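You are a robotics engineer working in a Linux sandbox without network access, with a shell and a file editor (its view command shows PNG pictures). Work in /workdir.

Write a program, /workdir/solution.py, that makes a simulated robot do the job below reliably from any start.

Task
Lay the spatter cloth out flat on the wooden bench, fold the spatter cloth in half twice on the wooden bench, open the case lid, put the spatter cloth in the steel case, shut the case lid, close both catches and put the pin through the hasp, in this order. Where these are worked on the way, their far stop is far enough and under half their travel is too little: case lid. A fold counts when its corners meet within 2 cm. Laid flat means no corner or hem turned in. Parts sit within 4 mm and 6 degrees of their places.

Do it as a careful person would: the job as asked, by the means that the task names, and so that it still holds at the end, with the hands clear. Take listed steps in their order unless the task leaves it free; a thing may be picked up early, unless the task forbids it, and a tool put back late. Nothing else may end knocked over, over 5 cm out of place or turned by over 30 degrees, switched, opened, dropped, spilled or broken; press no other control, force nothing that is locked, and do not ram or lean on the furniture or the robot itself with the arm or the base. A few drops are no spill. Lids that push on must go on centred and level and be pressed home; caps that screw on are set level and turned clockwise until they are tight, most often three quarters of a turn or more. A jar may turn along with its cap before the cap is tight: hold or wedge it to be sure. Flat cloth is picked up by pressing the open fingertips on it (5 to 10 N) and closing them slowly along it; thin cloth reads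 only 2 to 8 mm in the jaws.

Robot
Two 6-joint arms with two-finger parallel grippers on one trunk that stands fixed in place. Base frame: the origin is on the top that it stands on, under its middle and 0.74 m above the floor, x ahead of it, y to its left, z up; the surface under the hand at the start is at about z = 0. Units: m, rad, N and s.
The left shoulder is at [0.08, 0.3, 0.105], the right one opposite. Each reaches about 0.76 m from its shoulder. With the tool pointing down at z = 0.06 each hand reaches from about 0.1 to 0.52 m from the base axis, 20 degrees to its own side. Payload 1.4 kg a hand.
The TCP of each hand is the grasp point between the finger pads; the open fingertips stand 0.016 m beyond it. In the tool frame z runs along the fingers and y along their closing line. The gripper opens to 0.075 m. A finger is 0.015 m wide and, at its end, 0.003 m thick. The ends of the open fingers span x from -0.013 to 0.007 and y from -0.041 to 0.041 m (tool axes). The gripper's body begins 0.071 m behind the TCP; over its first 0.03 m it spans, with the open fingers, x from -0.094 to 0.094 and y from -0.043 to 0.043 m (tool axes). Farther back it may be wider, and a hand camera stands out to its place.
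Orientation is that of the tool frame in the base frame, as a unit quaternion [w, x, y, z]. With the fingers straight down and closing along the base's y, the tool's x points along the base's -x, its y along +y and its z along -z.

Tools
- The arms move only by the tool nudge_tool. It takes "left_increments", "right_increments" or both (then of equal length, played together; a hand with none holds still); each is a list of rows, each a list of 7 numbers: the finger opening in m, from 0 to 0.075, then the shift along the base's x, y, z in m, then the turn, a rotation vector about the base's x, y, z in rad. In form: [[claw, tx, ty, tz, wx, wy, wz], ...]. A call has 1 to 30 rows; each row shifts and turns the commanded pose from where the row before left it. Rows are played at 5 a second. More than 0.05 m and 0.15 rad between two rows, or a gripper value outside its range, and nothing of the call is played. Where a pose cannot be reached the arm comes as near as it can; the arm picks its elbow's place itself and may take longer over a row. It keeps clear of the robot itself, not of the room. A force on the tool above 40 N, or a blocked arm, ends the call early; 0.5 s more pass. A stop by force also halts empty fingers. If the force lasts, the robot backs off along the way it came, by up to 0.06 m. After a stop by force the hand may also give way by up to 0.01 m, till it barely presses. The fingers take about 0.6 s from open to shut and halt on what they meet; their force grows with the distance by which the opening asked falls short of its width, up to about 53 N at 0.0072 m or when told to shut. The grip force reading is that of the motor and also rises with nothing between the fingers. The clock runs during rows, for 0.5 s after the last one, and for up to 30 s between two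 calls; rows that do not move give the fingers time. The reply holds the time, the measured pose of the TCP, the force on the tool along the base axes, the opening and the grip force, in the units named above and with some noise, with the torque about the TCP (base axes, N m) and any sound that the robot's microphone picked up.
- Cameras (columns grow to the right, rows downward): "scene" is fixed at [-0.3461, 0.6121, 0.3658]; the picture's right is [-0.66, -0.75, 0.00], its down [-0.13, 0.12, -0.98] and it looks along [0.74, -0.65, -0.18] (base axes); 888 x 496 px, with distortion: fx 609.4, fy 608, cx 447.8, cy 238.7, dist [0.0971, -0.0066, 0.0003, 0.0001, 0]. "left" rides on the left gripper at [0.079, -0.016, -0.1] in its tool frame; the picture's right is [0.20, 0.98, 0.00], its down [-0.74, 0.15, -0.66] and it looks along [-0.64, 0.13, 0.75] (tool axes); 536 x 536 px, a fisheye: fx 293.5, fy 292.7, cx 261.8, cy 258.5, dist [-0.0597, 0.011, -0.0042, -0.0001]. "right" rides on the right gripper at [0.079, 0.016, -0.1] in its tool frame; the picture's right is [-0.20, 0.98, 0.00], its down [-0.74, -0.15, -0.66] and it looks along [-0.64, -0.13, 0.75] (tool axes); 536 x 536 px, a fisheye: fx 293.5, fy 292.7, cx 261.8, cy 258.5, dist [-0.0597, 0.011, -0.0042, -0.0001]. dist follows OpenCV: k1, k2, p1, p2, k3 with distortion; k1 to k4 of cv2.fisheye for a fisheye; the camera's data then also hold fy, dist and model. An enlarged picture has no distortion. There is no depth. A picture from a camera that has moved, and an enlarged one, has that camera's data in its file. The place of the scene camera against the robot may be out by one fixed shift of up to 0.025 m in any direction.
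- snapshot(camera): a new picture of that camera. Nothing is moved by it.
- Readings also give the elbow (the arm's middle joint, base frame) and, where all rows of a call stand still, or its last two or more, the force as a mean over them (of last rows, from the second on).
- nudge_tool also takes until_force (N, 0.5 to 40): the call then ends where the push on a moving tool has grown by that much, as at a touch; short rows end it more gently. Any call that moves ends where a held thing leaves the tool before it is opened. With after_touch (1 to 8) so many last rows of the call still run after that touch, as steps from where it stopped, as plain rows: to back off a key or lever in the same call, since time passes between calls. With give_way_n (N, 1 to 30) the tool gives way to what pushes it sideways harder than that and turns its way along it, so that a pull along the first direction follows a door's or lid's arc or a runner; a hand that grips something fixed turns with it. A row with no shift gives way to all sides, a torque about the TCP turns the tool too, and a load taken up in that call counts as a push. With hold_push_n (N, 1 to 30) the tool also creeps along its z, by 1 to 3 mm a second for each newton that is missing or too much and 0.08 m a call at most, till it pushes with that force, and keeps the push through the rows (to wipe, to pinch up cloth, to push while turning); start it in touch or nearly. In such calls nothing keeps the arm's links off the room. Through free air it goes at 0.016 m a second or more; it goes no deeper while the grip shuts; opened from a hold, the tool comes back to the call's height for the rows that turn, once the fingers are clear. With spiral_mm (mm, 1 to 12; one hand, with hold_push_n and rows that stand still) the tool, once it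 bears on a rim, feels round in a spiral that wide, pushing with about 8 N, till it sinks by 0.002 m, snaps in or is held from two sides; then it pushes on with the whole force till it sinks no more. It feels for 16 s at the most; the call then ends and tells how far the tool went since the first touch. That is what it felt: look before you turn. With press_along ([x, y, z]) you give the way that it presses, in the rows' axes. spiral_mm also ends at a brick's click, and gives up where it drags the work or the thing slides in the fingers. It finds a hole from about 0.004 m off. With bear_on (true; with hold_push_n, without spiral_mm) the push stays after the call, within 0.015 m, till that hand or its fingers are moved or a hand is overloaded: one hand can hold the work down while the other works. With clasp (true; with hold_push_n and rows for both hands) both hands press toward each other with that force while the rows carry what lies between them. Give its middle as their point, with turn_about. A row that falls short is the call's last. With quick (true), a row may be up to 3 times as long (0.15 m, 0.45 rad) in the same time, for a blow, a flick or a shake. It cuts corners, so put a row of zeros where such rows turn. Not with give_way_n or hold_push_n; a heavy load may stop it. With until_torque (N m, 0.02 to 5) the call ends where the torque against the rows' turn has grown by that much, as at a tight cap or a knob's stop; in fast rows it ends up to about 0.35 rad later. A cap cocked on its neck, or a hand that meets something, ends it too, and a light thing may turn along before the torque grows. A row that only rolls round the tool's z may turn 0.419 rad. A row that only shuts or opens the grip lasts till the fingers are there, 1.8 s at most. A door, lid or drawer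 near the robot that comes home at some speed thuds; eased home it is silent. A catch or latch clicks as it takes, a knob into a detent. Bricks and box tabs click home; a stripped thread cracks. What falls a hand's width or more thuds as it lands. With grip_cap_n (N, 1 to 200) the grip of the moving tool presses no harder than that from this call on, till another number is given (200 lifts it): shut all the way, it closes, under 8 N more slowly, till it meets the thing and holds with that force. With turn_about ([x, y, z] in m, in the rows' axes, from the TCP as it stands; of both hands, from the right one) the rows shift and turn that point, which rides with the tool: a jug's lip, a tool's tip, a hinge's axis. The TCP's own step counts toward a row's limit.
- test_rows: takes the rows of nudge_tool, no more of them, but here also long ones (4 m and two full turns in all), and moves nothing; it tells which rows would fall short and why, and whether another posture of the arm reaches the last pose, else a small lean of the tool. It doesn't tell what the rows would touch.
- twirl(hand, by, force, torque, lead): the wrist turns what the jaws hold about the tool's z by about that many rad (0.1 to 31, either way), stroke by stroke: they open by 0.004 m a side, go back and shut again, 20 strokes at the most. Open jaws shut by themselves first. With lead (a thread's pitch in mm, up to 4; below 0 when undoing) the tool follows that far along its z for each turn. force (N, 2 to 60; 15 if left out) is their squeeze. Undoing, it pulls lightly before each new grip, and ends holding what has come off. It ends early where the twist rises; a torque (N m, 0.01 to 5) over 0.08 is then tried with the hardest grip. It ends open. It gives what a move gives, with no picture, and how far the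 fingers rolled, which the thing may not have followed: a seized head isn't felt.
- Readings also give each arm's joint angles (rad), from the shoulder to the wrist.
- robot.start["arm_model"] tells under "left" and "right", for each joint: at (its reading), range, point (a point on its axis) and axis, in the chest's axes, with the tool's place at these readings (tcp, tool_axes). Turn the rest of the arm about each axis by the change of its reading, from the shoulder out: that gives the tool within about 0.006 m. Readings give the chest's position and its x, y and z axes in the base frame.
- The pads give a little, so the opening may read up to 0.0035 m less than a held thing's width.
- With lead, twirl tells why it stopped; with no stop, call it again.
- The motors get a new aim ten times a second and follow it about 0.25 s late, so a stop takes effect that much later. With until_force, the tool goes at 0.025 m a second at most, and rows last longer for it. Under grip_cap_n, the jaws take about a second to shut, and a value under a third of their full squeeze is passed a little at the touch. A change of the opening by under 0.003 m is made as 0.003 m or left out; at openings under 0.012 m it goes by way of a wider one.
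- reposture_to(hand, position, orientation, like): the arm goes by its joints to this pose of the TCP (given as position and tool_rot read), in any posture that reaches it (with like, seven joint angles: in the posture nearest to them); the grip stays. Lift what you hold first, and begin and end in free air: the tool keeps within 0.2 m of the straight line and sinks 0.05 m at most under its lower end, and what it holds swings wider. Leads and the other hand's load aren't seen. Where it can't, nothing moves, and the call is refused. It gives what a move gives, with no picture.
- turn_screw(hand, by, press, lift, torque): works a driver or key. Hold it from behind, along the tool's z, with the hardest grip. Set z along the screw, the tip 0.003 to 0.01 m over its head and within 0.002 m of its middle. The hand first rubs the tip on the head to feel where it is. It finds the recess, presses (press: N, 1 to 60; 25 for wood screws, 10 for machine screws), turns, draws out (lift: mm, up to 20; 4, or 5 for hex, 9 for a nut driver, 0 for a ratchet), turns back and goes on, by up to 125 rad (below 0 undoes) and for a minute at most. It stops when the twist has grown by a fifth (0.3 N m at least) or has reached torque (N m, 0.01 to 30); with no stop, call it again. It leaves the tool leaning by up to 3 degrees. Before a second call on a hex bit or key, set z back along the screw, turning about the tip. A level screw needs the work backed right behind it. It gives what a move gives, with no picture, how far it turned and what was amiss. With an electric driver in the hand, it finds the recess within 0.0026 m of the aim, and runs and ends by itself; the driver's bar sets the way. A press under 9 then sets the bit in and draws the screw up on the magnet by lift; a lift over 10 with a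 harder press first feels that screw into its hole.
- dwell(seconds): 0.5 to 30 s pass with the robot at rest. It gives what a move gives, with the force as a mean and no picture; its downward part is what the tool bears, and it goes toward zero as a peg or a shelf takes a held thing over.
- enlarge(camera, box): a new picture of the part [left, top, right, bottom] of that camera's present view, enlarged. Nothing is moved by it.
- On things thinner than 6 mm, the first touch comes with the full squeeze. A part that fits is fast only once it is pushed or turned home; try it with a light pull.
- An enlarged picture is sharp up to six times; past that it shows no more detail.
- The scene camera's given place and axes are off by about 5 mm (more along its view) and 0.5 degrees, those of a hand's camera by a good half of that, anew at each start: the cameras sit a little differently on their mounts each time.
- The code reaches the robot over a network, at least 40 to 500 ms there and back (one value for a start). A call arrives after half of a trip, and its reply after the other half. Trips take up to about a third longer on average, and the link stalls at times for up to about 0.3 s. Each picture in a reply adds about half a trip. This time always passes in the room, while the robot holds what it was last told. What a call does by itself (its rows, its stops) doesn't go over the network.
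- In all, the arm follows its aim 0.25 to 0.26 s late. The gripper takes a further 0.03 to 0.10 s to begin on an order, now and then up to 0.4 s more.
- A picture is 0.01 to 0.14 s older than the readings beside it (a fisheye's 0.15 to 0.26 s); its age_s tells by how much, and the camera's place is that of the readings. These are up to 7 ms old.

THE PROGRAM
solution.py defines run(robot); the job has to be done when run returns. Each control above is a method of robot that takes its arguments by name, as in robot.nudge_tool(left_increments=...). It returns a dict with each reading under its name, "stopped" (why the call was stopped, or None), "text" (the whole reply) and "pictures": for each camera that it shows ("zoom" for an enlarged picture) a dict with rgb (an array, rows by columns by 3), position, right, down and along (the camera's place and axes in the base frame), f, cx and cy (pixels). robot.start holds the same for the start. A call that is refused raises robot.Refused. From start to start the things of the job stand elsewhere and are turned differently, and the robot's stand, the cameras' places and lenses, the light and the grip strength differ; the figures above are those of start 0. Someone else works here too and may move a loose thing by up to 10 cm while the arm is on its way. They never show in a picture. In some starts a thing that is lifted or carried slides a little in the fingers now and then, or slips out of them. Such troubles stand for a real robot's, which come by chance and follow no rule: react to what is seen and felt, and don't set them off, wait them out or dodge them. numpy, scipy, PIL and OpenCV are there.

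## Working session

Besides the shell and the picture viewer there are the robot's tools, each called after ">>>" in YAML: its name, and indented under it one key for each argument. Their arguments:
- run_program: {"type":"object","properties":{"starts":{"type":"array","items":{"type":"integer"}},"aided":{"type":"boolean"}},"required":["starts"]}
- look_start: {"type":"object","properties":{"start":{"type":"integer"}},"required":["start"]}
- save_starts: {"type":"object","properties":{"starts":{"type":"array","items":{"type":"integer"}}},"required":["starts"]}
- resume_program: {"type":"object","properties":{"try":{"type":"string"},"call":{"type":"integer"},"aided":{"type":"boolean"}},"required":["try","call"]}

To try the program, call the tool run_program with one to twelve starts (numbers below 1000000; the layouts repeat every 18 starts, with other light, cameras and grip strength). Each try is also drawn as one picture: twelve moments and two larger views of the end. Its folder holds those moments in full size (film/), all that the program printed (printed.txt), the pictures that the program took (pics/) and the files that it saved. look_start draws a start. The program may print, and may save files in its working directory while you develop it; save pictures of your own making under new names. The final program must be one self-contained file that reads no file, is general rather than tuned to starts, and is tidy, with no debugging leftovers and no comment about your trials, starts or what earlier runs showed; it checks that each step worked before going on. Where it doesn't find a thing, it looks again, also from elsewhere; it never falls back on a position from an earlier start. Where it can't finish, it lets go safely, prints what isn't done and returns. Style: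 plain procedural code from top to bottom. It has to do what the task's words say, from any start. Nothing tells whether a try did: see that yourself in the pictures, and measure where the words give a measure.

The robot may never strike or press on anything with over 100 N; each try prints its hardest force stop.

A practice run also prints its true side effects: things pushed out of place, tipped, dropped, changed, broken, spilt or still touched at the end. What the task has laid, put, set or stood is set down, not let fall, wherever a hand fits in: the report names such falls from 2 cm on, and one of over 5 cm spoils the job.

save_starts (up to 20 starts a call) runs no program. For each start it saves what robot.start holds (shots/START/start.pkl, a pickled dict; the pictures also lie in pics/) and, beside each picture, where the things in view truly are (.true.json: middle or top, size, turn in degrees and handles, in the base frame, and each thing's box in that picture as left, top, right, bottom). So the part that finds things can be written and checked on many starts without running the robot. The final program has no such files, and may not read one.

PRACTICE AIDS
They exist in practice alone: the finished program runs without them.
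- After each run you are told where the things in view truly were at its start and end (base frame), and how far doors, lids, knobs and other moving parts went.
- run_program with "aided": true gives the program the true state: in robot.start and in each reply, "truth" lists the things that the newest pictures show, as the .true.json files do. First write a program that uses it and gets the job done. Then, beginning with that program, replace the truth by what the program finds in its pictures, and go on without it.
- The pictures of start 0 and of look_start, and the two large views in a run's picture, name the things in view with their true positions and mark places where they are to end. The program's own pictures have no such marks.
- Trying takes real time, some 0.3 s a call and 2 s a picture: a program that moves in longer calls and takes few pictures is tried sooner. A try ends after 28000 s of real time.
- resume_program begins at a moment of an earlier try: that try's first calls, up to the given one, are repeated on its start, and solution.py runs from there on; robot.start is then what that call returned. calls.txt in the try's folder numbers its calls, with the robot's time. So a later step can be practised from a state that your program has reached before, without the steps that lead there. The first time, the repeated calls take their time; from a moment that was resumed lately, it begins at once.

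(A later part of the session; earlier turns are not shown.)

```bash
cd /workdir && cat src/d_hold.py
```

```text
# ---------------------------------------------------------------- taking and carrying

HOVER = 0.06
RELEASE = 0.029  # from this height the pinched pleat springs open as it lands


def heading(v):
    return np.arctan2(v[..., 1], v[..., 0])


def level(angle):
    """The level unit vector with this heading."""
    return np.stack([np.cos(angle), np.sin(angle), 0 * angle], -1)


def wrap(angle, period=2 * np.pi):
    return (angle + period / 2) % period - period / 2


def strain(hand, q, grip, want=0.015, **room):
    """A cost that is nil where the arm has room in its joints and round it, and passes 1 where it has too little."""
    return (np.maximum(0.16 - joint_room(q), 0) / 0.09) ** 4 + (
        np.maximum(want - clearance(hand, q, grip, **room), 0) / (want - 0.004)) ** 4


def stance(hand, point, closing, grip, tilt=0.0, toward=(0, 0, 0), **room):
    """The best tool axes for a pinch at a point along the heading `closing`, and their cost.

    The fingertips are level, or by `tilt` the one ahead is higher. If they can, they point down and so far `toward`."""
    yaw, lean = (a.ravel() for a in np.meshgrid(closing + np.radians(np.arange(0, 360, 5)), np.arange(-0.75, 0.8, 0.05)))
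    R = hand_axes(yaw, lean)
    cost = size(R[..., 2] * [1, 1, 0] - toward) ** 2 + 8 * wrap(yaw + np.pi / 2 - closing, np.pi) ** 2
    R, cost = spin(tilt * level(closing - np.pi / 2)) @ R[cost < 2], cost[cost < 2]
    for rise in (0, HOVER):
        q = joints_at(hand, point + rise * UP, R)
        cost = cost + strain(hand, q, grip, **room) + 0.015 * np.nan_to_num((q[:, 4:] ** 2).sum(1))
    return R[np.argmin(cost)], cost.min()


def stances(points, closings, grip, tilt):
    """The tool axes for hands that pinch at the same time and keep clear of each other, and the greater cost."""
    axes, costs, other = {}, {}, False
    for hand in ("left", "right", "left"):
        across = points[OTHER[hand]] - points[hand]
        toward = unit(across) * max(0, 6 * (0.205 - size(across)))
        axes[hand], costs[hand] = stance(hand, points[hand], closings[hand], grip, tilt, toward, other=other)
        other = joints_at(hand, points[hand] + HOVER / 2 * UP, axes[hand])
    return axes, max(costs.values())


def hover(hand, point, R, opening):
    if not travel(hand, joints_at(hand, point + HOVER * UP, R), grip=opening):
        raise Failed(f"the {hand} arm was kept from its place")


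def bear_down(points, push):
    """From above them, set the fingertips on these points and press."""
    follow({hand: line(hand, point + 0.012 * UP) for hand, point in points.items()}, 0.02)
    settle({hand: point + 0.009 * UP for hand, point in points.items()}, 0.002)
    shift(points, -0.012 * UP)
    play({hand: [[S.grip[hand], 0, 0, 0, 0, 0, 0]] * 5 for hand in points}, hold_push_n=push, press_along=[0, 0, -1])


def pinch(points, scoop=0 * UP, push=7):
    """From above it, press the open fingertips on the cloth and close them along it. True if cloth is then held.

    With `scoop`, the way into the cloth, the finger ahead stays and the other brings it the top layer alone."""
    bear_down(points, push)
    for hand in points: look(hand)  # dev
    for _ in range(3):
        steps = np.arange(0, max(map(width, points)) - 0.003, 0.004)[::-1]
        rows = [[opening, *(0.002 * scoop), 0, 0, 0] for opening in steps] + [[0] * 7]
        if not play(dict.fromkeys(points, rows), hold_push_n=push, press_along=[0, 0, -1]):
            break
    S.held.update({hand: tip_pose(hand)[1] for hand in points})
    ease(points, 0.015)
    for hand in points: look(hand); note("pinched", hand, width(hand))  # dev
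    return all(map(holds, points))


def holds(hand):
    return width(hand) > 0.00025


def ease(hands, height=0.012):
    """Take the push off the bench."""
    aims = {hand: tip_pose(hand)[0] * [1, 1, 0] + height * UP for hand in hands}
    shift(hands, (0.012 + height) * UP)
    settle(aims, 0.006)


def plan_carry(hand, route, beside):
    """Joint readings that take the fingertips along a route, the jaws kept square to the cloth as the arm allows."""
    start, R = tip_pose(hand)
    points = through([start, *route], 6)
    turning = Rotation.from_matrix(S.held[hand] @ R.T).as_rotvec()
    wishes = spin(np.linspace(0, 1, len(points))[:, None] * turning) @ R
    path = [joints(hand)]
    for k, (point, wish) in enumerate(zip(points[1:], wishes[1:]), 1):
        hem, other = np.cross(wish[:, 1], UP), beside is not None and beside[k]
        for spread in (0.4, 0.12, 0.03):
            tries = spin(np.linspace(0, spread, 120)[:, None] * S.random.normal(size=(120, 3))) @ R
            q = joints_at(hand, point, tries)
            cost = 0.6 * angle_between(tries, wish) ** 2 + 2 * size(hem @ (tries - wish)) ** 2 + 0.2 * size(q - path[-1]) ** 2
            best = np.argmin(np.nan_to_num(cost + strain(hand, q, 0, 0.02, other=other), nan=1e9))
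            R = tries[best]
        path.append(q[best])


def carry(routes, step=0.02, **options):
    """Take the hands along their routes, turning them to the axes in S.held."""
    paths = {}
    for hand in ("left", "right", "left") if len(routes) > 1 else routes:
        paths[hand] = plan_carry(hand, routes[hand], paths.get(OTHER[hand]))
    for hand, path in paths.items():  # dev
        note("carry", hand, "room", joint_room(path).min(), "clear", clearance(hand, path, 0, other=paths.get(OTHER[hand], False)).min(), "jump", abs(np.diff(path, axis=0)).max(), "z", forward(hand, path[-1])[1][:, 2].round(2), "y", forward(hand, path[-1])[1][:, 1].round(2))  # dev
    return follow({hand: through(path, 4) for hand, path in paths.items()}, step, **options)


def turn_held(hands, angle):
    S.held.update({hand: turn(2, wrap(angle)) @ S.held[hand] for hand in hands})


def between_hands():
    return tip_pose("right")[0] - tip_pose("left")[0]


def abreast(x, y, z, span):
    """Places for the two hands side by side about a point of the bench's frame."""
    return {hand: at_bench(x, y + SIDE[hand] * span / 2, z) for hand in SIDE}


def stretch(most):
    """Move the hands apart till the cloth between them is taut. Returns how far apart they then are."""
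    way = unit(between_hands())
    while size(between_hands()) < most:
        stopped = play({hand: [[0, *(-0.003 * SIDE[hand] * way), 0, 0, 0], [0] * 7, [0] * 7] for hand in SIDE})
        pull = np.subtract(S.reply["left_force"], S.reply["right_force"]) @ way / 2
        note("span", size(between_hands()), "pull", pull)  # dev
        if stopped or pull > 3:
            break
    return size(between_hands())


def let_go(hands, opening=0.06):
    """Open the fingers where they are and lift them clear."""
    fingers(hands, [0.012, opening / 2, opening, opening])
    carry({hand: [tip_pose(hand)[0] + 0.07 * UP] for hand in hands})


def put_down():
    """Lower what the hands hold till it rests on something, and let go of it."""
    for hand in SIDE:
        if S.grip[hand] == 0 and holds(hand):
            shift([hand], -max(tip_pose(hand)[0][2] - 0.02, 0.001) * UP, 0.02, until_force=8)
    for hand in SIDE:
        fingers([hand], [max(S.grip[hand], 0.04)] * 2, grip_cap_n=200)
        if tip_pose(hand)[0][2] < 0.15:
            shift([hand], 0.07 * UP)
```

```bash
cd /workdir && cat src/f_flat.py
```

```text
# ---------------------------------------------------------------- sliding the cloth on the bench

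LANE = -0.33  # the middle line of the free bench, in the bench's frame


def out_from_robot(x):
    """The case frame's x for a place so far ahead of the robot."""
    return x - S.bench[0]


def away():
    return level(S.bench[2])


def plan_stroke(hand, start, end, shun=(0, 0, 0), other=False):
    """How the shut fingertips best slide from start to end, the hand leaning away from the direction `shun`.

    Returns the cost, the joint readings above the start, and those along the way."""
    share = np.array([0, 0, 0.33, 0.67, 1, 1])
    points = start + share[:, None] * (end - start) + np.array([HOVER, 0, 0, 0, 0, HOVER])[:, None] * UP
    best = np.zeros(5)
    for spread in (1, 0.4, 0.15):
        tries = best + np.linspace(0, spread, 150)[:, None] ** 0.5 * S.random.normal(size=(150, 5)) * [0.5, 0.3, 0.35, 0.2, 1.2]
        lean, swing = (tries[:, [k]] + tries[:, [k + 1]] * (share - 0.5) for k in (0, 2))
        R = hand_axes(heading(points - arm_base(hand)), lean) @ turn(0, swing) @ turn(2, tries[:, 4:])
        q = joints_at(hand, points, R)
        cost = 2 + 2 * R[..., 2, 2] - 0.7 * R[..., 2] @ shun + 0.25 * (R[..., 0] @ unit(end - start)) ** 2
        cost = cost.mean(1) + strain(hand, q, 0, other=other).max(1) + 0.01 * tries[:, 4] ** 2
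        best, path = tries[np.argmin(cost)], q[np.argmin(cost)]
    return SimpleNamespace(hand=hand, cost=cost.min(), above=path[0], whole=path, path=path[1:-1], start=start, end=end)


def set_on(stroke, push, from_outside=0.0):
    """Press the shut fingertips on the start of a stroke, coming in low from `from_outside` ahead of it."""
    hand, ahead = stroke.hand, from_outside * unit(stroke.end - stroke.start)
    R = true_tool(hand, stroke.above, S.errors[hand])[1]
    hover(hand, stroke.start + ahead, R, 0)
    if from_outside:
        go(hand, stroke.start + ahead + 0.014 * UP)
        settle({hand: stroke.start + ahead + 0.012 * UP}, 0.003)
    bear_down({hand: stroke.start}, push)


def slide(strokes, push):
    return follow({s.hand: through(s.path, 6) for s in strokes}, 0.012, hold_push_n=push, press_along=[0, 0, -1])


def lift_off(hands):
    ease(hands, 0.03)
    shift(hands, 0.04 * UP)


def drag(moves, from_outside=0.0):
    """Press the cloth and slide it, with both hands at once if they can. moves: for each hand, start and end."""
    strokes, other = {}, False
    for hand in ("left", "right", "left") if len(moves) > 1 else moves:
        strokes[hand] = plan_stroke(hand, *moves[hand], other=other)
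        other = strokes[hand].whole
    turns = [list(strokes.values())]
    if max(stroke.cost for stroke in turns[0]) > 3:
        turns = [[min((plan_stroke(hand, *move) for hand in SIDE), key=lambda stroke: stroke.cost)] for move in moves.values()]
    for strokes in turns:
        note("drag", *(x for s in strokes for x in (s.hand, s.cost, in_bench(s.start), in_bench(s.end))))  # dev
        if max(stroke.cost for stroke in strokes) <= 3:
            if len(strokes) == 1:
                park(OTHER[strokes[0].hand])
            for stroke in strokes[::-1]:
                set_on(stroke, 6, from_outside)
            slide(strokes, 6)
            lift_off([stroke.hand for stroke in strokes])


def turn_cloth(middle, to, angle, push=5):
    """Press the open fingertips on the middle of the cloth, and turn it as they slide it to another place."""
    share = np.linspace(0, 1, 25)
    points = middle + share[:, None] * (to - middle)
    R = hand_axes(heading(middle - arm_base("right")) + np.linspace(-0.8, 0.8, 9)[:, None] + (share - 0.5) * angle)
    paths = joints_at("right", points, R)
    costs = strain("right", paths, OPEN).max(1) + 0.01 * abs(paths[..., 5]).max(1)
    note("turn", angle, costs.min())  # dev
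    if not costs.min() < 3:
        return drag({"right": (middle, to)})
    hover("right", middle + 0.02 * UP, R[np.argmin(costs), 0], OPEN)
    bear_down({"right": middle + 0.003 * UP}, push)
    follow({"right": paths[np.argmin(costs)]}, 0.012, hold_push_n=push, press_along=[0, 0, -1])
    lift_off(["right"])


def near_edge(hand):
    """The bench frame's x from which on a hand can pinch a corner at its side of the lane."""
    for x in out_from_robot(np.arange(0.15, 0.26, 0.01)):
        point = grip_place(hand, at_bench(x, LANE + SIDE[hand] * CLOTH / 2), S.bench[2])
        if stance(hand, point, S.bench[2], BITE + GAP, other=False)[1] < 0.15:
            break
    return x


def push_back(corners):
    """Slide corners that lie too near the robot away from it. True if there were any."""
    short = {hand: S.near[hand] - in_bench(corner)[0] for hand, corner in corners.items()}
    if max(short.values()) < 0.01:
        return False
    starts = {hand: corner * [1, 1, 0] + 0.062 * away() + 0.03 * SIDE[hand] * np.cross(away(), UP)
              for hand, corner in corners.items() if short[hand] > -0.01}
    drag({hand: (start, start + (max(short.values()) + 0.012) * away()) for hand, start in starts.items()})
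    return True


# ---------------------------------------------------------------- taking a hem and laying it down

INSET = 0.018  # from a corner to the grip, along the hem
BITE, GAP = 0.038, 0.012  # from the hem to the finger on the cloth, and to the finger on the bench
TUCK = 0.031  # how far the hem springs out from the fingertips when they open
HANG = 0.273  # how far the cloth hangs below them


def grip_place(hand, corner, way):
    """Where a hand pinches a corner, closing along the heading `way` into the cloth."""
    return corner * [1, 1, 0] + (BITE - GAP) / 2 * level(way) + INSET * level(way - SIDE[hand] * np.pi / 2)


def is_bare(view, point):
    spots = square(point, 0.01)[None]
    return sample(view, wooden(view) * unhidden(view), spots).mean() > 0.7


def take_corners(ends, tilt=0.0, scoop=False):
    """Pinch two corners, each across its own hem as far as the arms allow. True if both are held."""
    square_on = heading(into_cloth({hand: end["point"] for hand, end in ends.items()}))
    for share in (1, 0.6, 0.3, 0):
        ways = {hand: square_on + share * wrap(heading(end["inward"]) + SIDE[hand] * np.pi / 4 - square_on)
                for hand, end in ends.items()}
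        points = {hand: grip_place(hand, end["point"], ways[hand]) for hand, end in ends.items()}
        axes, cost = stances(points, ways, BITE + GAP, tilt)
        if cost < 2:
            break
    note("take", cost, share, wrap(ways["left"] - square_on), wrap(ways["right"] - square_on))  # dev
    if cost > 4:
        return False
    for hand in ("right", "left"):
        hover(hand, points[hand], axes[hand], BITE + GAP)
    for hand, end in ends.items():
        view = look(hand)
        seen = corner_near(view, end["point"], end["inward"])
        if seen is not None:
            points[hand] = grip_place(hand, seen[0], ways[hand])
        elif is_bare(view, end["point"] + 0.03 * end["inward"]):
            return False
    if not pinch(points, scoop * level(square_on)):
        let_go(SIDE)
        return False
    for hand in SIDE:
        turn_held([hand], S.bench[2] - ways[hand])
    return True


def hang(x):
    """Lift the held hem over the lane and draw it taut. Returns the places at x on the bench for the hands."""
    span = min(size(between_hands()), 0.26) - 0.01
    places = abreast(max(x, out_from_robot(0.31)), LANE, HANG + 0.03, span)
    carry({hand: [(tip_pose(hand)[0] + place) / 2 + 0.04 * UP, place] for hand, place in places.items()}, step=0.025)
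    if all(map(holds, SIDE)):
        span = stretch(0.266) - 0.004
    scene()  # dev
    return abreast(x, LANE, 0, span)


def draw(places, way, path, within=0.002, **options):
    """Take the hands through steps (ahead, height) from their places on the bench, and settle them at the last."""
    routes = {hand: [place + ahead * way + z * UP for ahead, z in path] for hand, place in places.items()}
    carry(routes, **options)
    settle({hand: route[-1] for hand, route in routes.items()}, within)


def lay_sheet():
    """Hang the cloth by its held hem and lay it down toward the robot."""
    reach = out_from_robot(0.45 + 0.2 * max(S.bench[1] - 0.095, 0))
    places = hang(min(LEAFLET_X - 0.015, S.near["right"] + CLOTH, reach))
    draw(places, -away(), [(-0.02, HANG + 0.01)], 0.006)
    draw(places, -away(), [(-0.01, HANG - 0.016), (0.03, HANG - 0.04), (0.13, HANG - 0.11), (0.21, 0.072), (HANG, RELEASE)])
    let_go(SIDE)


def lay_lower_half():
    """Hang the cloth by its held hem and lay its lower half down away from the robot. Returns the start's places."""
    places = hang(min(out_from_robot(0.27), LEAFLET_X - 0.19))
    draw(places, away(), [(-0.018, HANG + 0.014)], 0.004, step=0.012)
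    path = [(0.016, HANG - 0.014), (0.055, 0.235), (0.125, 0.18), (0.2, 0.1), (0.145, 0.092)]
    draw(places, away(), path, 0.006)
    return places


def swap_hems():
    """Lay the held cloth down so that its other hem lies nearest."""
    draw(lay_lower_half(), away(), [(0.1, 0.065), (0.085, RELEASE)], 0.006)
    let_go(SIDE)


# ---------------------------------------------------------------- laying the cloth flat

def near_ends(corners, mask):
    """The cloth's near left and near right corner; where none is seen, the rim's outermost point there."""
    rim, options = rim_of(mask), {}
    for hand, side in SIDE.items():
        inward = level(S.bench[2] - side * np.pi / 4)
        outermost = dict(point=rim[np.argmin(rim @ inward)], inward=inward, doubt=4.5, rough=1, seen=False)
        options[hand] = [dict(end, cost=end["doubt"] + (end["point"] - outermost["point"]) @ inward / 0.03 - 2 * end["inward"] @ inward)
                         for end in [outermost] + [dict(corner, seen=True) for corner in corners] if end["inward"] @ inward > 0.35]
    pairs = [(left, right) for left in options["left"] for right in options["right"]]
    return dict(zip(SIDE, min(pairs, key=lambda pair: pair[0]["cost"] + pair[1]["cost"] + 9 * (
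        pair[0]["inward"] @ pair[1]["inward"] < -0.7) + 20 * (size(pair[0]["point"] - pair[1]["point"]) < 0.09))))


def hems_between(corners, mask):
    """How doubtful it is that a whole hem lies straight between two corners, and these; the surest first."""
    hems, rim = [], rim_of(mask)
    for pair in itertools.permutations(corners, 2):
        ends = {hand: corner["point"] for hand, corner in zip(SIDE, pair)}
        way = into_cloth(ends)
        askew = [wrap(heading(corner["inward"]) - heading(way) + side * np.pi / 4) for corner, side in zip(pair, (1, -1))]
        short, bulge = CLOTH - size(ends["right"] - ends["left"]), -((rim - ends["left"]) @ way).min()
        hems.append((pair[0]["doubt"] + pair[1]["doubt"] + abs(np.array(askew)).sum() / 0.3 + max(short / 0.03, -short / 0.008)
                     + bulge / 0.015, ends))
    return sorted(hems, key=lambda hem: hem[0])


def best_hem(corners, mask, just_laid):
    """By how much the cloth must turn for the hem that is best to take to face the robot; None if none is seen."""
    options = []
    for doubt, ends in hems_between(corners, mask):
        angle = wrap(S.bench[2] - heading(into_cloth(ends)))
        note("hem", doubt, angle, *map(truth_of, ends.values())) if doubt < 18 else 0  # dev
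        if doubt < 14:
            options.append((doubt + 2.5 * abs(np.sin(angle)) + (0.5 if just_laid else -1.5) * np.cos(angle), angle))
    return min(options)[1] if options else None


def pull_out(ends):
    """Draw the two near corners toward the robot and apart."""
    moves = {}
    for hand, end in ends.items():
        start = end["point"] * [1, 1, 0] + (0.014 if end["seen"] and end["rough"] > 0.05 else 0.021) * end["inward"]
        x = in_bench(start)[0]
        x = min(x, np.clip(x - 0.035, S.near[hand] + 0.015, S.near["right"] + 0.035))
        moves[hand] = start, at_bench(x, LANE + SIDE[hand] * 0.131), end["inward"]
    drag(moves, 0.03)


def is_flat(mask):
    """True if an outline is that of the whole cloth, out to each corner."""
    rim, (box, _) = rim_of(mask), bundle(mask)
    corners = rim[np.argmax(rim @ (box - box.mean(0)).T, 0)]
    sides, diagonals = size(corners - np.roll(corners, 1, 0)), size(corners[:2] - corners[2:])
    note("flat?", spread_of(mask), sides, diagonals)  # dev
    return spread_of(mask) > 0.965 and sides.min() > 0.93 * CLOTH and diagonals.min() > 0.95 * np.sqrt(2) * CLOTH


def lane_middle():
    return at_bench(out_from_robot(0.315), LANE)


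def turn_heap(views, mask):
    """Turn the heap so that a corner of it points to the near left or the near right. Returns a new survey."""
    corners = sure_corners(views)
    aim = S.bench[2] + np.pi / 4 - (heading(corners[0]["inward"]) if corners else 0)
    to_turn = 1.7 + wrap(aim - 1.7, np.pi / 2)
    for _ in range(3):
        if to_turn < 0.55:
            break
        turn_cloth(middle_of(mask), lane_middle(), min(1.15 * to_turn, 2.3))
        before, (views, mask) = mask, survey(lane_middle())
        to_turn -= turn_between(before, mask)
        state("turned"); note("to_turn", to_turn)  # dev
    return views, mask


def take_near_corners(views, mask):
    """Draw out the two corners that lie nearest and pinch them. True if both are held."""
    pulls, tilts = 0, [0, 0, 0.05, -0.03, 0.05]
    while tilts:
        ends = near_ends(sure_corners(views), mask)
        span = size(ends["left"]["point"] - ends["right"]["point"])
        note("ends", span, *(x for e in ends.values() for x in (truth_of(e["point"]), e["doubt"], e["rough"])))  # dev
        if pulls < 2 and (span < 0.27 or max(end["rough"] for end in ends.values()) > 0.07):
            pull_out(ends)
            pulls += 1
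        else:
            tilt = tilts.pop(0)
            if (len(tilts) < 2 or not push_back({hand: end["point"] for hand, end in ends.items()})) and take_corners(ends, tilt):
                return True
            pulls -= len(tilts) == 2
        views, mask = survey(middle_of(mask))
        state("near")  # dev
    return False


def lay_flat():
    """Hang the cloth by two corners and lay it down, till it lies flat. Returns a survey of it."""
    just_laid, turns = False, 0
    for attempt in range(14):
        views, mask = survey(lane_middle())
        state("flat")  # dev
        if is_flat(mask):
            return views, mask
        angle = best_hem(sure_corners(views), mask, just_laid) if attempt else None
        if angle is None and spread_of(mask) < 0.42 and not attempt % 4:
            views, mask = turn_heap(views, mask)
        elif angle is not None and 0.55 < abs(angle) < 2.5 and turns < 3:
            turn_cloth(middle_of(mask), lane_middle(), np.clip(2 * angle, -2.3, 2.3))
            just_laid, turns = False, turns + 1
            continue
        swap = just_laid if angle is None else abs(angle) >= 2.5
        just_laid, turns = False, 0
        try:
            if take_near_corners(views, mask):
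                note("SWAP" if swap else "LAY")  # dev
                swap_hems() if swap else lay_sheet()
                just_laid = not swap
        except Failed:
            note("FAILED", traceback.format_exc()[-300:])  # dev
            put_down()
    raise Failed("the cloth does not lie flat")
```

```bash
cd /workdir && cat src/g_fold.py && cat src/z_main.py && cat src/dev.py
```

```text
# ---------------------------------------------------------------- folding

def near_corners(views, mask):
    """The two near corners of the cloth as it lies flat or folded once."""
    box = bundle(mask)[0]
    points = end_in(views, {"left": box[0], "right": box[1]}, 0.03)[0]
    way = heading(into_cloth(points))
    return {hand: dict(point=point, inward=level(way - SIDE[hand] * np.pi / 4)) for hand, point in points.items()}


def take_hem(views, mask, scoop):
    """Pinch the near corners of the flat cloth, or with `scoop` of the top layer of the folded one. True if held."""
    for tilt in (0, 0, 0.05, -0.03):
        ends = near_corners(views, mask)
        if (tilt or not push_back({hand: end["point"] for hand, end in ends.items()})) and take_corners(ends, tilt, scoop):
            return True
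        views, mask = survey(middle_of(mask))
        state("hem")  # dev
    return False


P = dict(lean=0.5, release=0.03, tuck=-0.004, inside=0.008, tilt=0.0, k=0, opening=0.05)  # dev


def end_of(views, mask, way):
    """The left and right corner of that end of the cloth from which `way` leads into it."""
    box = bundle(mask)[0]
    rough = {side: box[np.argmin(box @ (way - sign * np.cross(UP, way)))] for side, sign in SIDE.items()}
    return end_in(views, rough, 0.03)[0]


def take_end(end, insets):
    """Pinch a pleat along an end of the cloth, with each hand at its distance from the left corner. True if held."""
    way = into_cloth(end)
    points = {hand: end["left"] * [1, 1, 0] + inset * np.cross(way, UP) + (P["inside"] + P["opening"] / 2) * way for hand, inset in insets.items()}
    axes, cost = stances(points, dict.fromkeys(SIDE, heading(way)), P["opening"], P["tilt"])
    note("take_end", cost, *(x for h in SIDE for x in (in_bench(points[h]), axes[h][:, 2].round(2), axes[h][:, 0].round(2))), *map(truth_of, end.values()))  # dev
    if cost > 8:
        return False
    for hand in ("right", "left"):
        hover(hand, points[hand], axes[hand], P["opening"])
    if not pinch(points, P["k"] * way):
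        let_go(SIDE)
        return False
    return True


def fold_over(way, far_end, insets):
    """Draw the cloth along by its held end till its far end is at these corners, and turn the held end over onto it."""
    tail = P["inside"] + P["opening"]
    places = {hand: far_end["right"] * [1, 1, 0] + inset * np.cross(way, UP) for hand, inset in insets.items()}
    draw(places, -way, [(0.245 - tail, 0.08), (0.215 - tail, 0.135), (0.18 - tail, 0.13)], 0.006)
    if not all(map(holds, SIDE)):
        return False
    far_end, misfit = end_in([look(hand) for hand in SIDE], far_end, 0.05)
    back = into_cloth(far_end)
    note("far end", misfit, wrap(heading(-back) - heading(way)), *(x for c in far_end.values() for x in (in_bench(c), truth_of(c))))  # dev
    scene()  # dev
    places = {hand: far_end["right"] * [1, 1, 0] + inset * np.cross(UP, back) for hand, inset in insets.items()}
    turn_held(SIDE, heading(-back) - heading(way))
    draw(places, back, [(0.105, 0.15 - tail)], 0.01, step=0.015)
    S.held.update({hand: spin(P["lean"] * np.cross(back, UP)) @ S.held[hand] for hand in SIDE})
    draw(places, back, [(tail + 0.02, 0.06), (tail + P["tuck"], P["release"])], step=0.012)
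    for hand in SIDE: look(hand); note("release", hand, tip_pose(hand)[1][:, 2], in_bench(tip_pose(hand)[0]))  # dev
    fingers(SIDE, [0.012, 0.025, 0.04, 0.04])
    for hand in SIDE: look(hand)  # dev
    carry({hand: [tip_pose(hand)[0] - 0.03 * back + 0.025 * UP, tip_pose(hand)[0] - 0.04 * back + 0.08 * UP] for hand in SIDE}, 0.012)
    return True


def end_about(middle, way, breadth):
    return {side: middle + sign * breadth / 2 * np.cross(UP, way) for side, sign in SIDE.items()}


def fold_first(views, mask):
    """Fold the flat cloth's left half over to the right."""
    way = np.cross(away(), UP)
    end, insets = end_of(views, mask, way), {"right": 0.02, "left": CLOTH - 0.025}
    if not take_end(end, insets):
        return False
    turn_held(SIDE, heading(way) - heading(into_cloth(end)))
    x = min(out_from_robot(0.16) + CLOTH / 2, LEAFLET_X - 0.005 - CLOTH / 2)
    return fold_over(way, end_about(at_bench(x, -0.345, 0.001), -way, CLOTH), insets)


def fold_second(views, mask):
    """Fold the strip's near half over away from the robot."""
    end = end_of(views, mask, away())
    breadth = size(end["right"] - end["left"])
    insets = {"left": 0.028, "right": breadth - 0.02}
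    if not take_end(end, insets):
        return False
    turn_held(SIDE, S.bench[2] - heading(into_cloth(end)))
    y = in_bench(middle_of(mask))[1]
    return fold_over(away(), end_about(at_bench(min(out_from_robot(0.38), 0.04), y, 0.001), -away(), breadth), insets)


def is_folded(mask, length):
    """True if an outline is that of the cloth folded evenly to half its breadth and to this length."""
    sides = bundle(mask)[1]
    note("folded?", sides, mask.sum() * CELL ** 2 / sides.prod())  # dev
    even = mask.sum() * CELL ** 2 > 0.87 * sides.prod()
    return even and abs(sides[0] - length - 0.003) < 0.022 and abs(sides[1] - CLOTH / 2 - 0.005) < 0.02


def take_edge(edge, way, bite, tilt, rise=0.0):
    """Pinch all layers at a point of an edge with the right hand. True if cloth is then held."""
    point = edge * [1, 1, 0] + (bite - GAP) / 2 * way + rise * UP
    R, cost = stance("right", point, heading(way), bite + GAP, tilt)
    note("take_edge", cost, R[:, 2])  # dev
    if cost > 6:
        return False
    hover("right", point, R, bite + GAP)
    if is_bare(look("right"), edge + 0.02 * way):
        return False
    if not pinch({"right": point}):
        let_go(["right"])
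    return holds("right") and S.grip["right"] == 0


def fold_twice():
    """Lay the cloth flat and fold it twice, anew from where it is not as it should be."""
    for _ in range(4):
        views, mask = lay_flat()
        for scoop in (False, True, True):
            if not take_hem(views, mask, scoop):
                break
            fold_first()
            views, mask = survey(lane_middle())
            state("fold1")  # dev
            if is_folded(mask, CLOTH):
                break
        for tilt in (0.09, 0.12, 0.06, 0.15):
            if not is_folded(mask, CLOTH):
                break
            fold_second(views, mask, tilt)
            views, mask = survey(middle_of(mask))
            state("fold2")  # dev
        if is_folded(mask, CLOTH / 2):
            return
    raise Failed("the folds are not even")


# ---------------------------------------------------------------- putting the cloth in the case

def lay_in_case(length):
    """Carry the packet, held by its crease, over the open case and lay it on the floor from the hinge on."""
    way, drop = level(S.case[2] - np.pi / 2), length - BITE
    far, upright = {"right": at_case(0, length / 2 + 0.005, 0.004)}, S.held["right"]
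    carry({"right": [tip_pose("right")[0] * [1, 1, 0] + (drop + 0.11) * UP]}, step=0.015)
    scene()  # dev
    draw(far, way, [(0.15, drop + 0.11), (0.05, drop + 0.1), (0.005, drop + 0.05), (0, drop + 0.012)], 0.004, step=0.015)
    scene(); look("right")  # dev
    S.held["right"] = spin(0.35 * np.cross(UP, way)) @ upright
    draw(far, way, [(0.008, drop - 0.012), (0.05, drop - 0.035), (drop - 0.03, 0.05), (drop + 0.004, 0.022)], step=0.012)
    look("right")  # dev
    fingers(["right"], [0.016, 0.035, 0.055, 0.055])
    look("right")  # dev
    shift(["right"], 0.03 * UP - 0.06 * tip_pose("right")[1][:, 2], 0.015)


def lies_in_case():
    """True if views from above show cloth on the case's floor and none on or over its walls."""
    x, y = np.meshgrid(*[np.arange(-0.14, 0.14, 0.002)] * 2)
    ring, views = np.maximum(abs(x), abs(y)), []
    for _ in range(2):
        views.append(look_over("right", square(at_case(0, 0, 0.004), 0.2), views, 0.3))
    orange = np.min([sample(view, (orangeness(view) > 0.5) | (unhidden(view) == 0), at_case(x, y, 0.05)) for view in views], 0)
    seen = np.max([sample(view, unhidden(view), at_case(x, y, 0.05)) for view in views], 0)
    inside, over = ((orange * seen)[where].sum() * 0.002 ** 2 for where in (ring < 0.1, ring > 0.107))
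    state("stowed"); note("in case", inside, over)  # dev
    return inside > 0.008 and over < 0.0001


def stow():
    for tilt in (0.14, 0.1, 0.18, 0.14):
        box, sides = bundle(survey(lane_middle())[1])
        crease, way = (box[1] + box[2]) / 2, unit(box[0] - box[1])
        if take_edge(crease, way, 0.045, tilt, 0.003):
            turn_held(["right"], S.case[2] + np.pi / 2 - heading(way))
            lay_in_case(sides[0])
            if lies_in_case():
                return
    raise Failed("the cloth is not in the case")


# ---------------------------------------------------------------- the job

def get_ready():
    find_case()
    S.near = {hand: near_edge(hand) for hand in SIDE}
    clear_lane()


def run(robot):
    begin(robot)
    steps = [(get_ready, "find the things"), (fold_twice, "lay the cloth flat and fold it twice"),
             (open_lid, "open the lid"), (stow, "put the cloth in the case"), (shut_lid, "shut the lid"),
             (close_catches, "close the catches"), (pin_the_hasp, "put the pin through the hasp")]
    try:
        while steps:
            steps[0][0]()
            steps.pop(0)
        for hand in SIDE:
            park(hand)
        print("Done.")
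    except (Failed, robot.Refused) as why:
        print(f"Stopped: {why}. Not done: {', '.join(name for _, name in steps) or 'nothing'}.")
        put_down()


import pickle, time, traceback, collections
LOG = []; TXT = []; D = SimpleNamespace(calls=0, t0=time.time(), truth={}, start=None, case0=None)
def fmt(x):
    if isinstance(x, (np.ndarray, list, tuple)):
        try: return str(np.round(np.array(x, float), 4).tolist()).replace(' ', '')
        except Exception: return str(x)
    return f'{x:.4g}' if isinstance(x, (float, np.floating)) else str(x)
def note(*a):
    TXT.append(f'[{D.calls} t={S.reply["clock"]:.0f} w={time.time()-D.t0:.0f}] ' + ' '.join(map(fmt, a)))
def keep_view(view):
    v = dict(view); v['png'] = cv2.imencode('.jpg', v.pop('rgb'), [cv2.IMWRITE_JPEG_QUALITY, 97, cv2.IMWRITE_JPEG_SAMPLING_FACTOR, cv2.IMWRITE_JPEG_SAMPLING_FACTOR_444])[1]; v['call'] = D.calls; v['truth'] = dict(D.truth); v['case'] = S.case
    v['where'] = [f.name for f in traceback.extract_stack()[-7:-2] if f.name[0] != '<']; v['errors'] = S.errors[view['hand']] if view.get('hand') in SIDE else None
    LOG.append(v)
    t = D.truth['spatter cloth']
    note('  view', len(LOG) - 1, view.get('hand'), '/'.join(v['where'][-3:]), in_bench(true_corners()).round(3), t['lies_open'], t['top_z'])
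BLANK = dict(now=-1, centre=[0, 0, 0], yaw=0, own_corners=np.zeros((4, 3)), lies_open=-1, top_z=-1)
def take_truth(r):
    for t in (r.get('truth') or [])[::-1]:
        if t['name'] == 'steel case':
            k = [k for k in t if k.startswith('top') and np.size(t[k]) == 3]
            if not k: continue
            t = dict(t, centre=t[k[0]])
        D.truth[t['name']] = {**BLANK, **t}
    if D.case0 is None and D.truth['steel case'] is not BLANK: D.case0 = np.array(D.truth['steel case']['centre']) * [1, 1, 0]
class Proxy:
    def __init__(self, robot):
        self.r = robot; self.start = robot.start; self.Refused = robot.Refused
        D.truth = {k: BLANK for k in ('spatter cloth', 'steel case', 'case lid', 'locking pin')}; take_truth(robot.start)
    def __getattr__(self, name):
        def call(**kw):
            if S.reply['clock'] > LIMIT and not getattr(D, 'over', 0): D.over = 1; raise RuntimeError('time')
            r = getattr(self.r, name)(**kw); D.calls += 1; take_truth(r)
            if 'left_position' in r:
                S.reply = r
                where = '/'.join(f.name for f in traceback.extract_stack()[-6:-1] if f.name not in ('play', 'follow', 'run', 'main', '<module>'))
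                extra = [l for l in r['text'].split('\n') if l and not l.startswith(('left', 'right', 'chest', 'clock'))]
                for h in SIDE:
                    if h + '_increments' in kw or kw.get('hand') == h or name == 'dwell':
                        note('   ', where, h[0], len(kw.get(h + '_increments', [])), 'tip', in_bench(tip_pose(h)[0]), 'F', r[h + '_force'], 'w', r[h + '_grip_width'], r[h + '_grip_force'], r['stopped'] or '', *extra)
            return r
        return call
def dump():
    pickle.dump(dict(views=LOG, state={k: v for k, v in vars(S).items() if k not in ('robot', 'reply', 'random')}, start=D.start, case0=D.case0), open('log.pkl', 'wb'))
    open('log.txt', 'w').write('\n'.join(TXT) + '\n')
def scene(tag=''):
    v = dict(S.robot.snapshot(camera='scene')['pictures']['scene']); keep_view(v)
main, LIMIT = run, 1250
def run(robot):
    robot = Proxy(robot)
    try: main(robot)
    except Exception:
        TXT.append(traceback.format_exc()); print(traceback.format_exc()[-200:])
    finally: dump()
def in_truth(p):
    return at_bench(*(np.array(p, float) - (0 if D.case0 is None else D.case0)).T)
def true_corners():
    return in_truth(D.truth['spatter cloth']['own_corners'])
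def state(tag):
    T=D.truth['spatter cloth']; c=in_bench(true_corners())
    note('STATE',tag,T['lies_open'],T['top_z'],c.round(3),'pairs mm',[round(1000*size(c[i]-c[j])) for i,j in ((0,1),(3,2),(0,3),(1,2),(0,2),(1,3))]); LOG[-1]['tag']=str(tag)
def truth_of(p):
    d=size((true_corners()-p)[:,:2]); return f'c{d.argmin()}:{1000*d.min():.0f}'
def dev_resume(robot, keep_case=False):
    import zlib, base64
    begin(robot)
    robot.start=dict(robot.start,pictures={h:robot.snapshot(camera=h)['pictures'][h] for h in SIDE})
    saved=pickle.loads(zlib.decompress(base64.b64decode(SAVED)))
    D.start=min(saved,key=lambda s:min(size(np.array(saved[s]['q'])-joints(h)).min() for h in SIDE))
    vars(S).update(saved[D.start]['state']); D.case0=saved[D.start]['case0']; S.lid_open=False
    if not keep_case: S.case=S.bench
    S.grip={h:(width(h) if width(h)>.01 else 0) for h in SIDE}; note('resumed',D.start,time.time()%10000)
def dev_start(robot):
    import zlib, base64
    begin(robot); saved=pickle.loads(zlib.decompress(base64.b64decode(SAVED)))
    far=lambda s:size(np.array(saved[s]['scene'])-robot.start['pictures']['scene']['position'])
    D.start=min(saved,key=far)
    if far(D.start)>1e-4: D.start=-1; find_case()
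    else:
        st=saved[D.start]['state']; S.errors=st['errors']; S.case=S.bench=st['bench']; D.case0=saved[D.start]['case0']
        for hand in SIDE: shift([hand], [-0.08, 0, 0.02]); park(hand)
    note('start',D.start); S.near={hand:near_edge(hand) for hand in SIDE}; clear_lane()
def true_box():
    c=true_corners()*[1,1,0]; return c[np.argsort((heading(c-c.mean(0))-S.bench[2]-np.pi/2)%(2*np.pi))]
```

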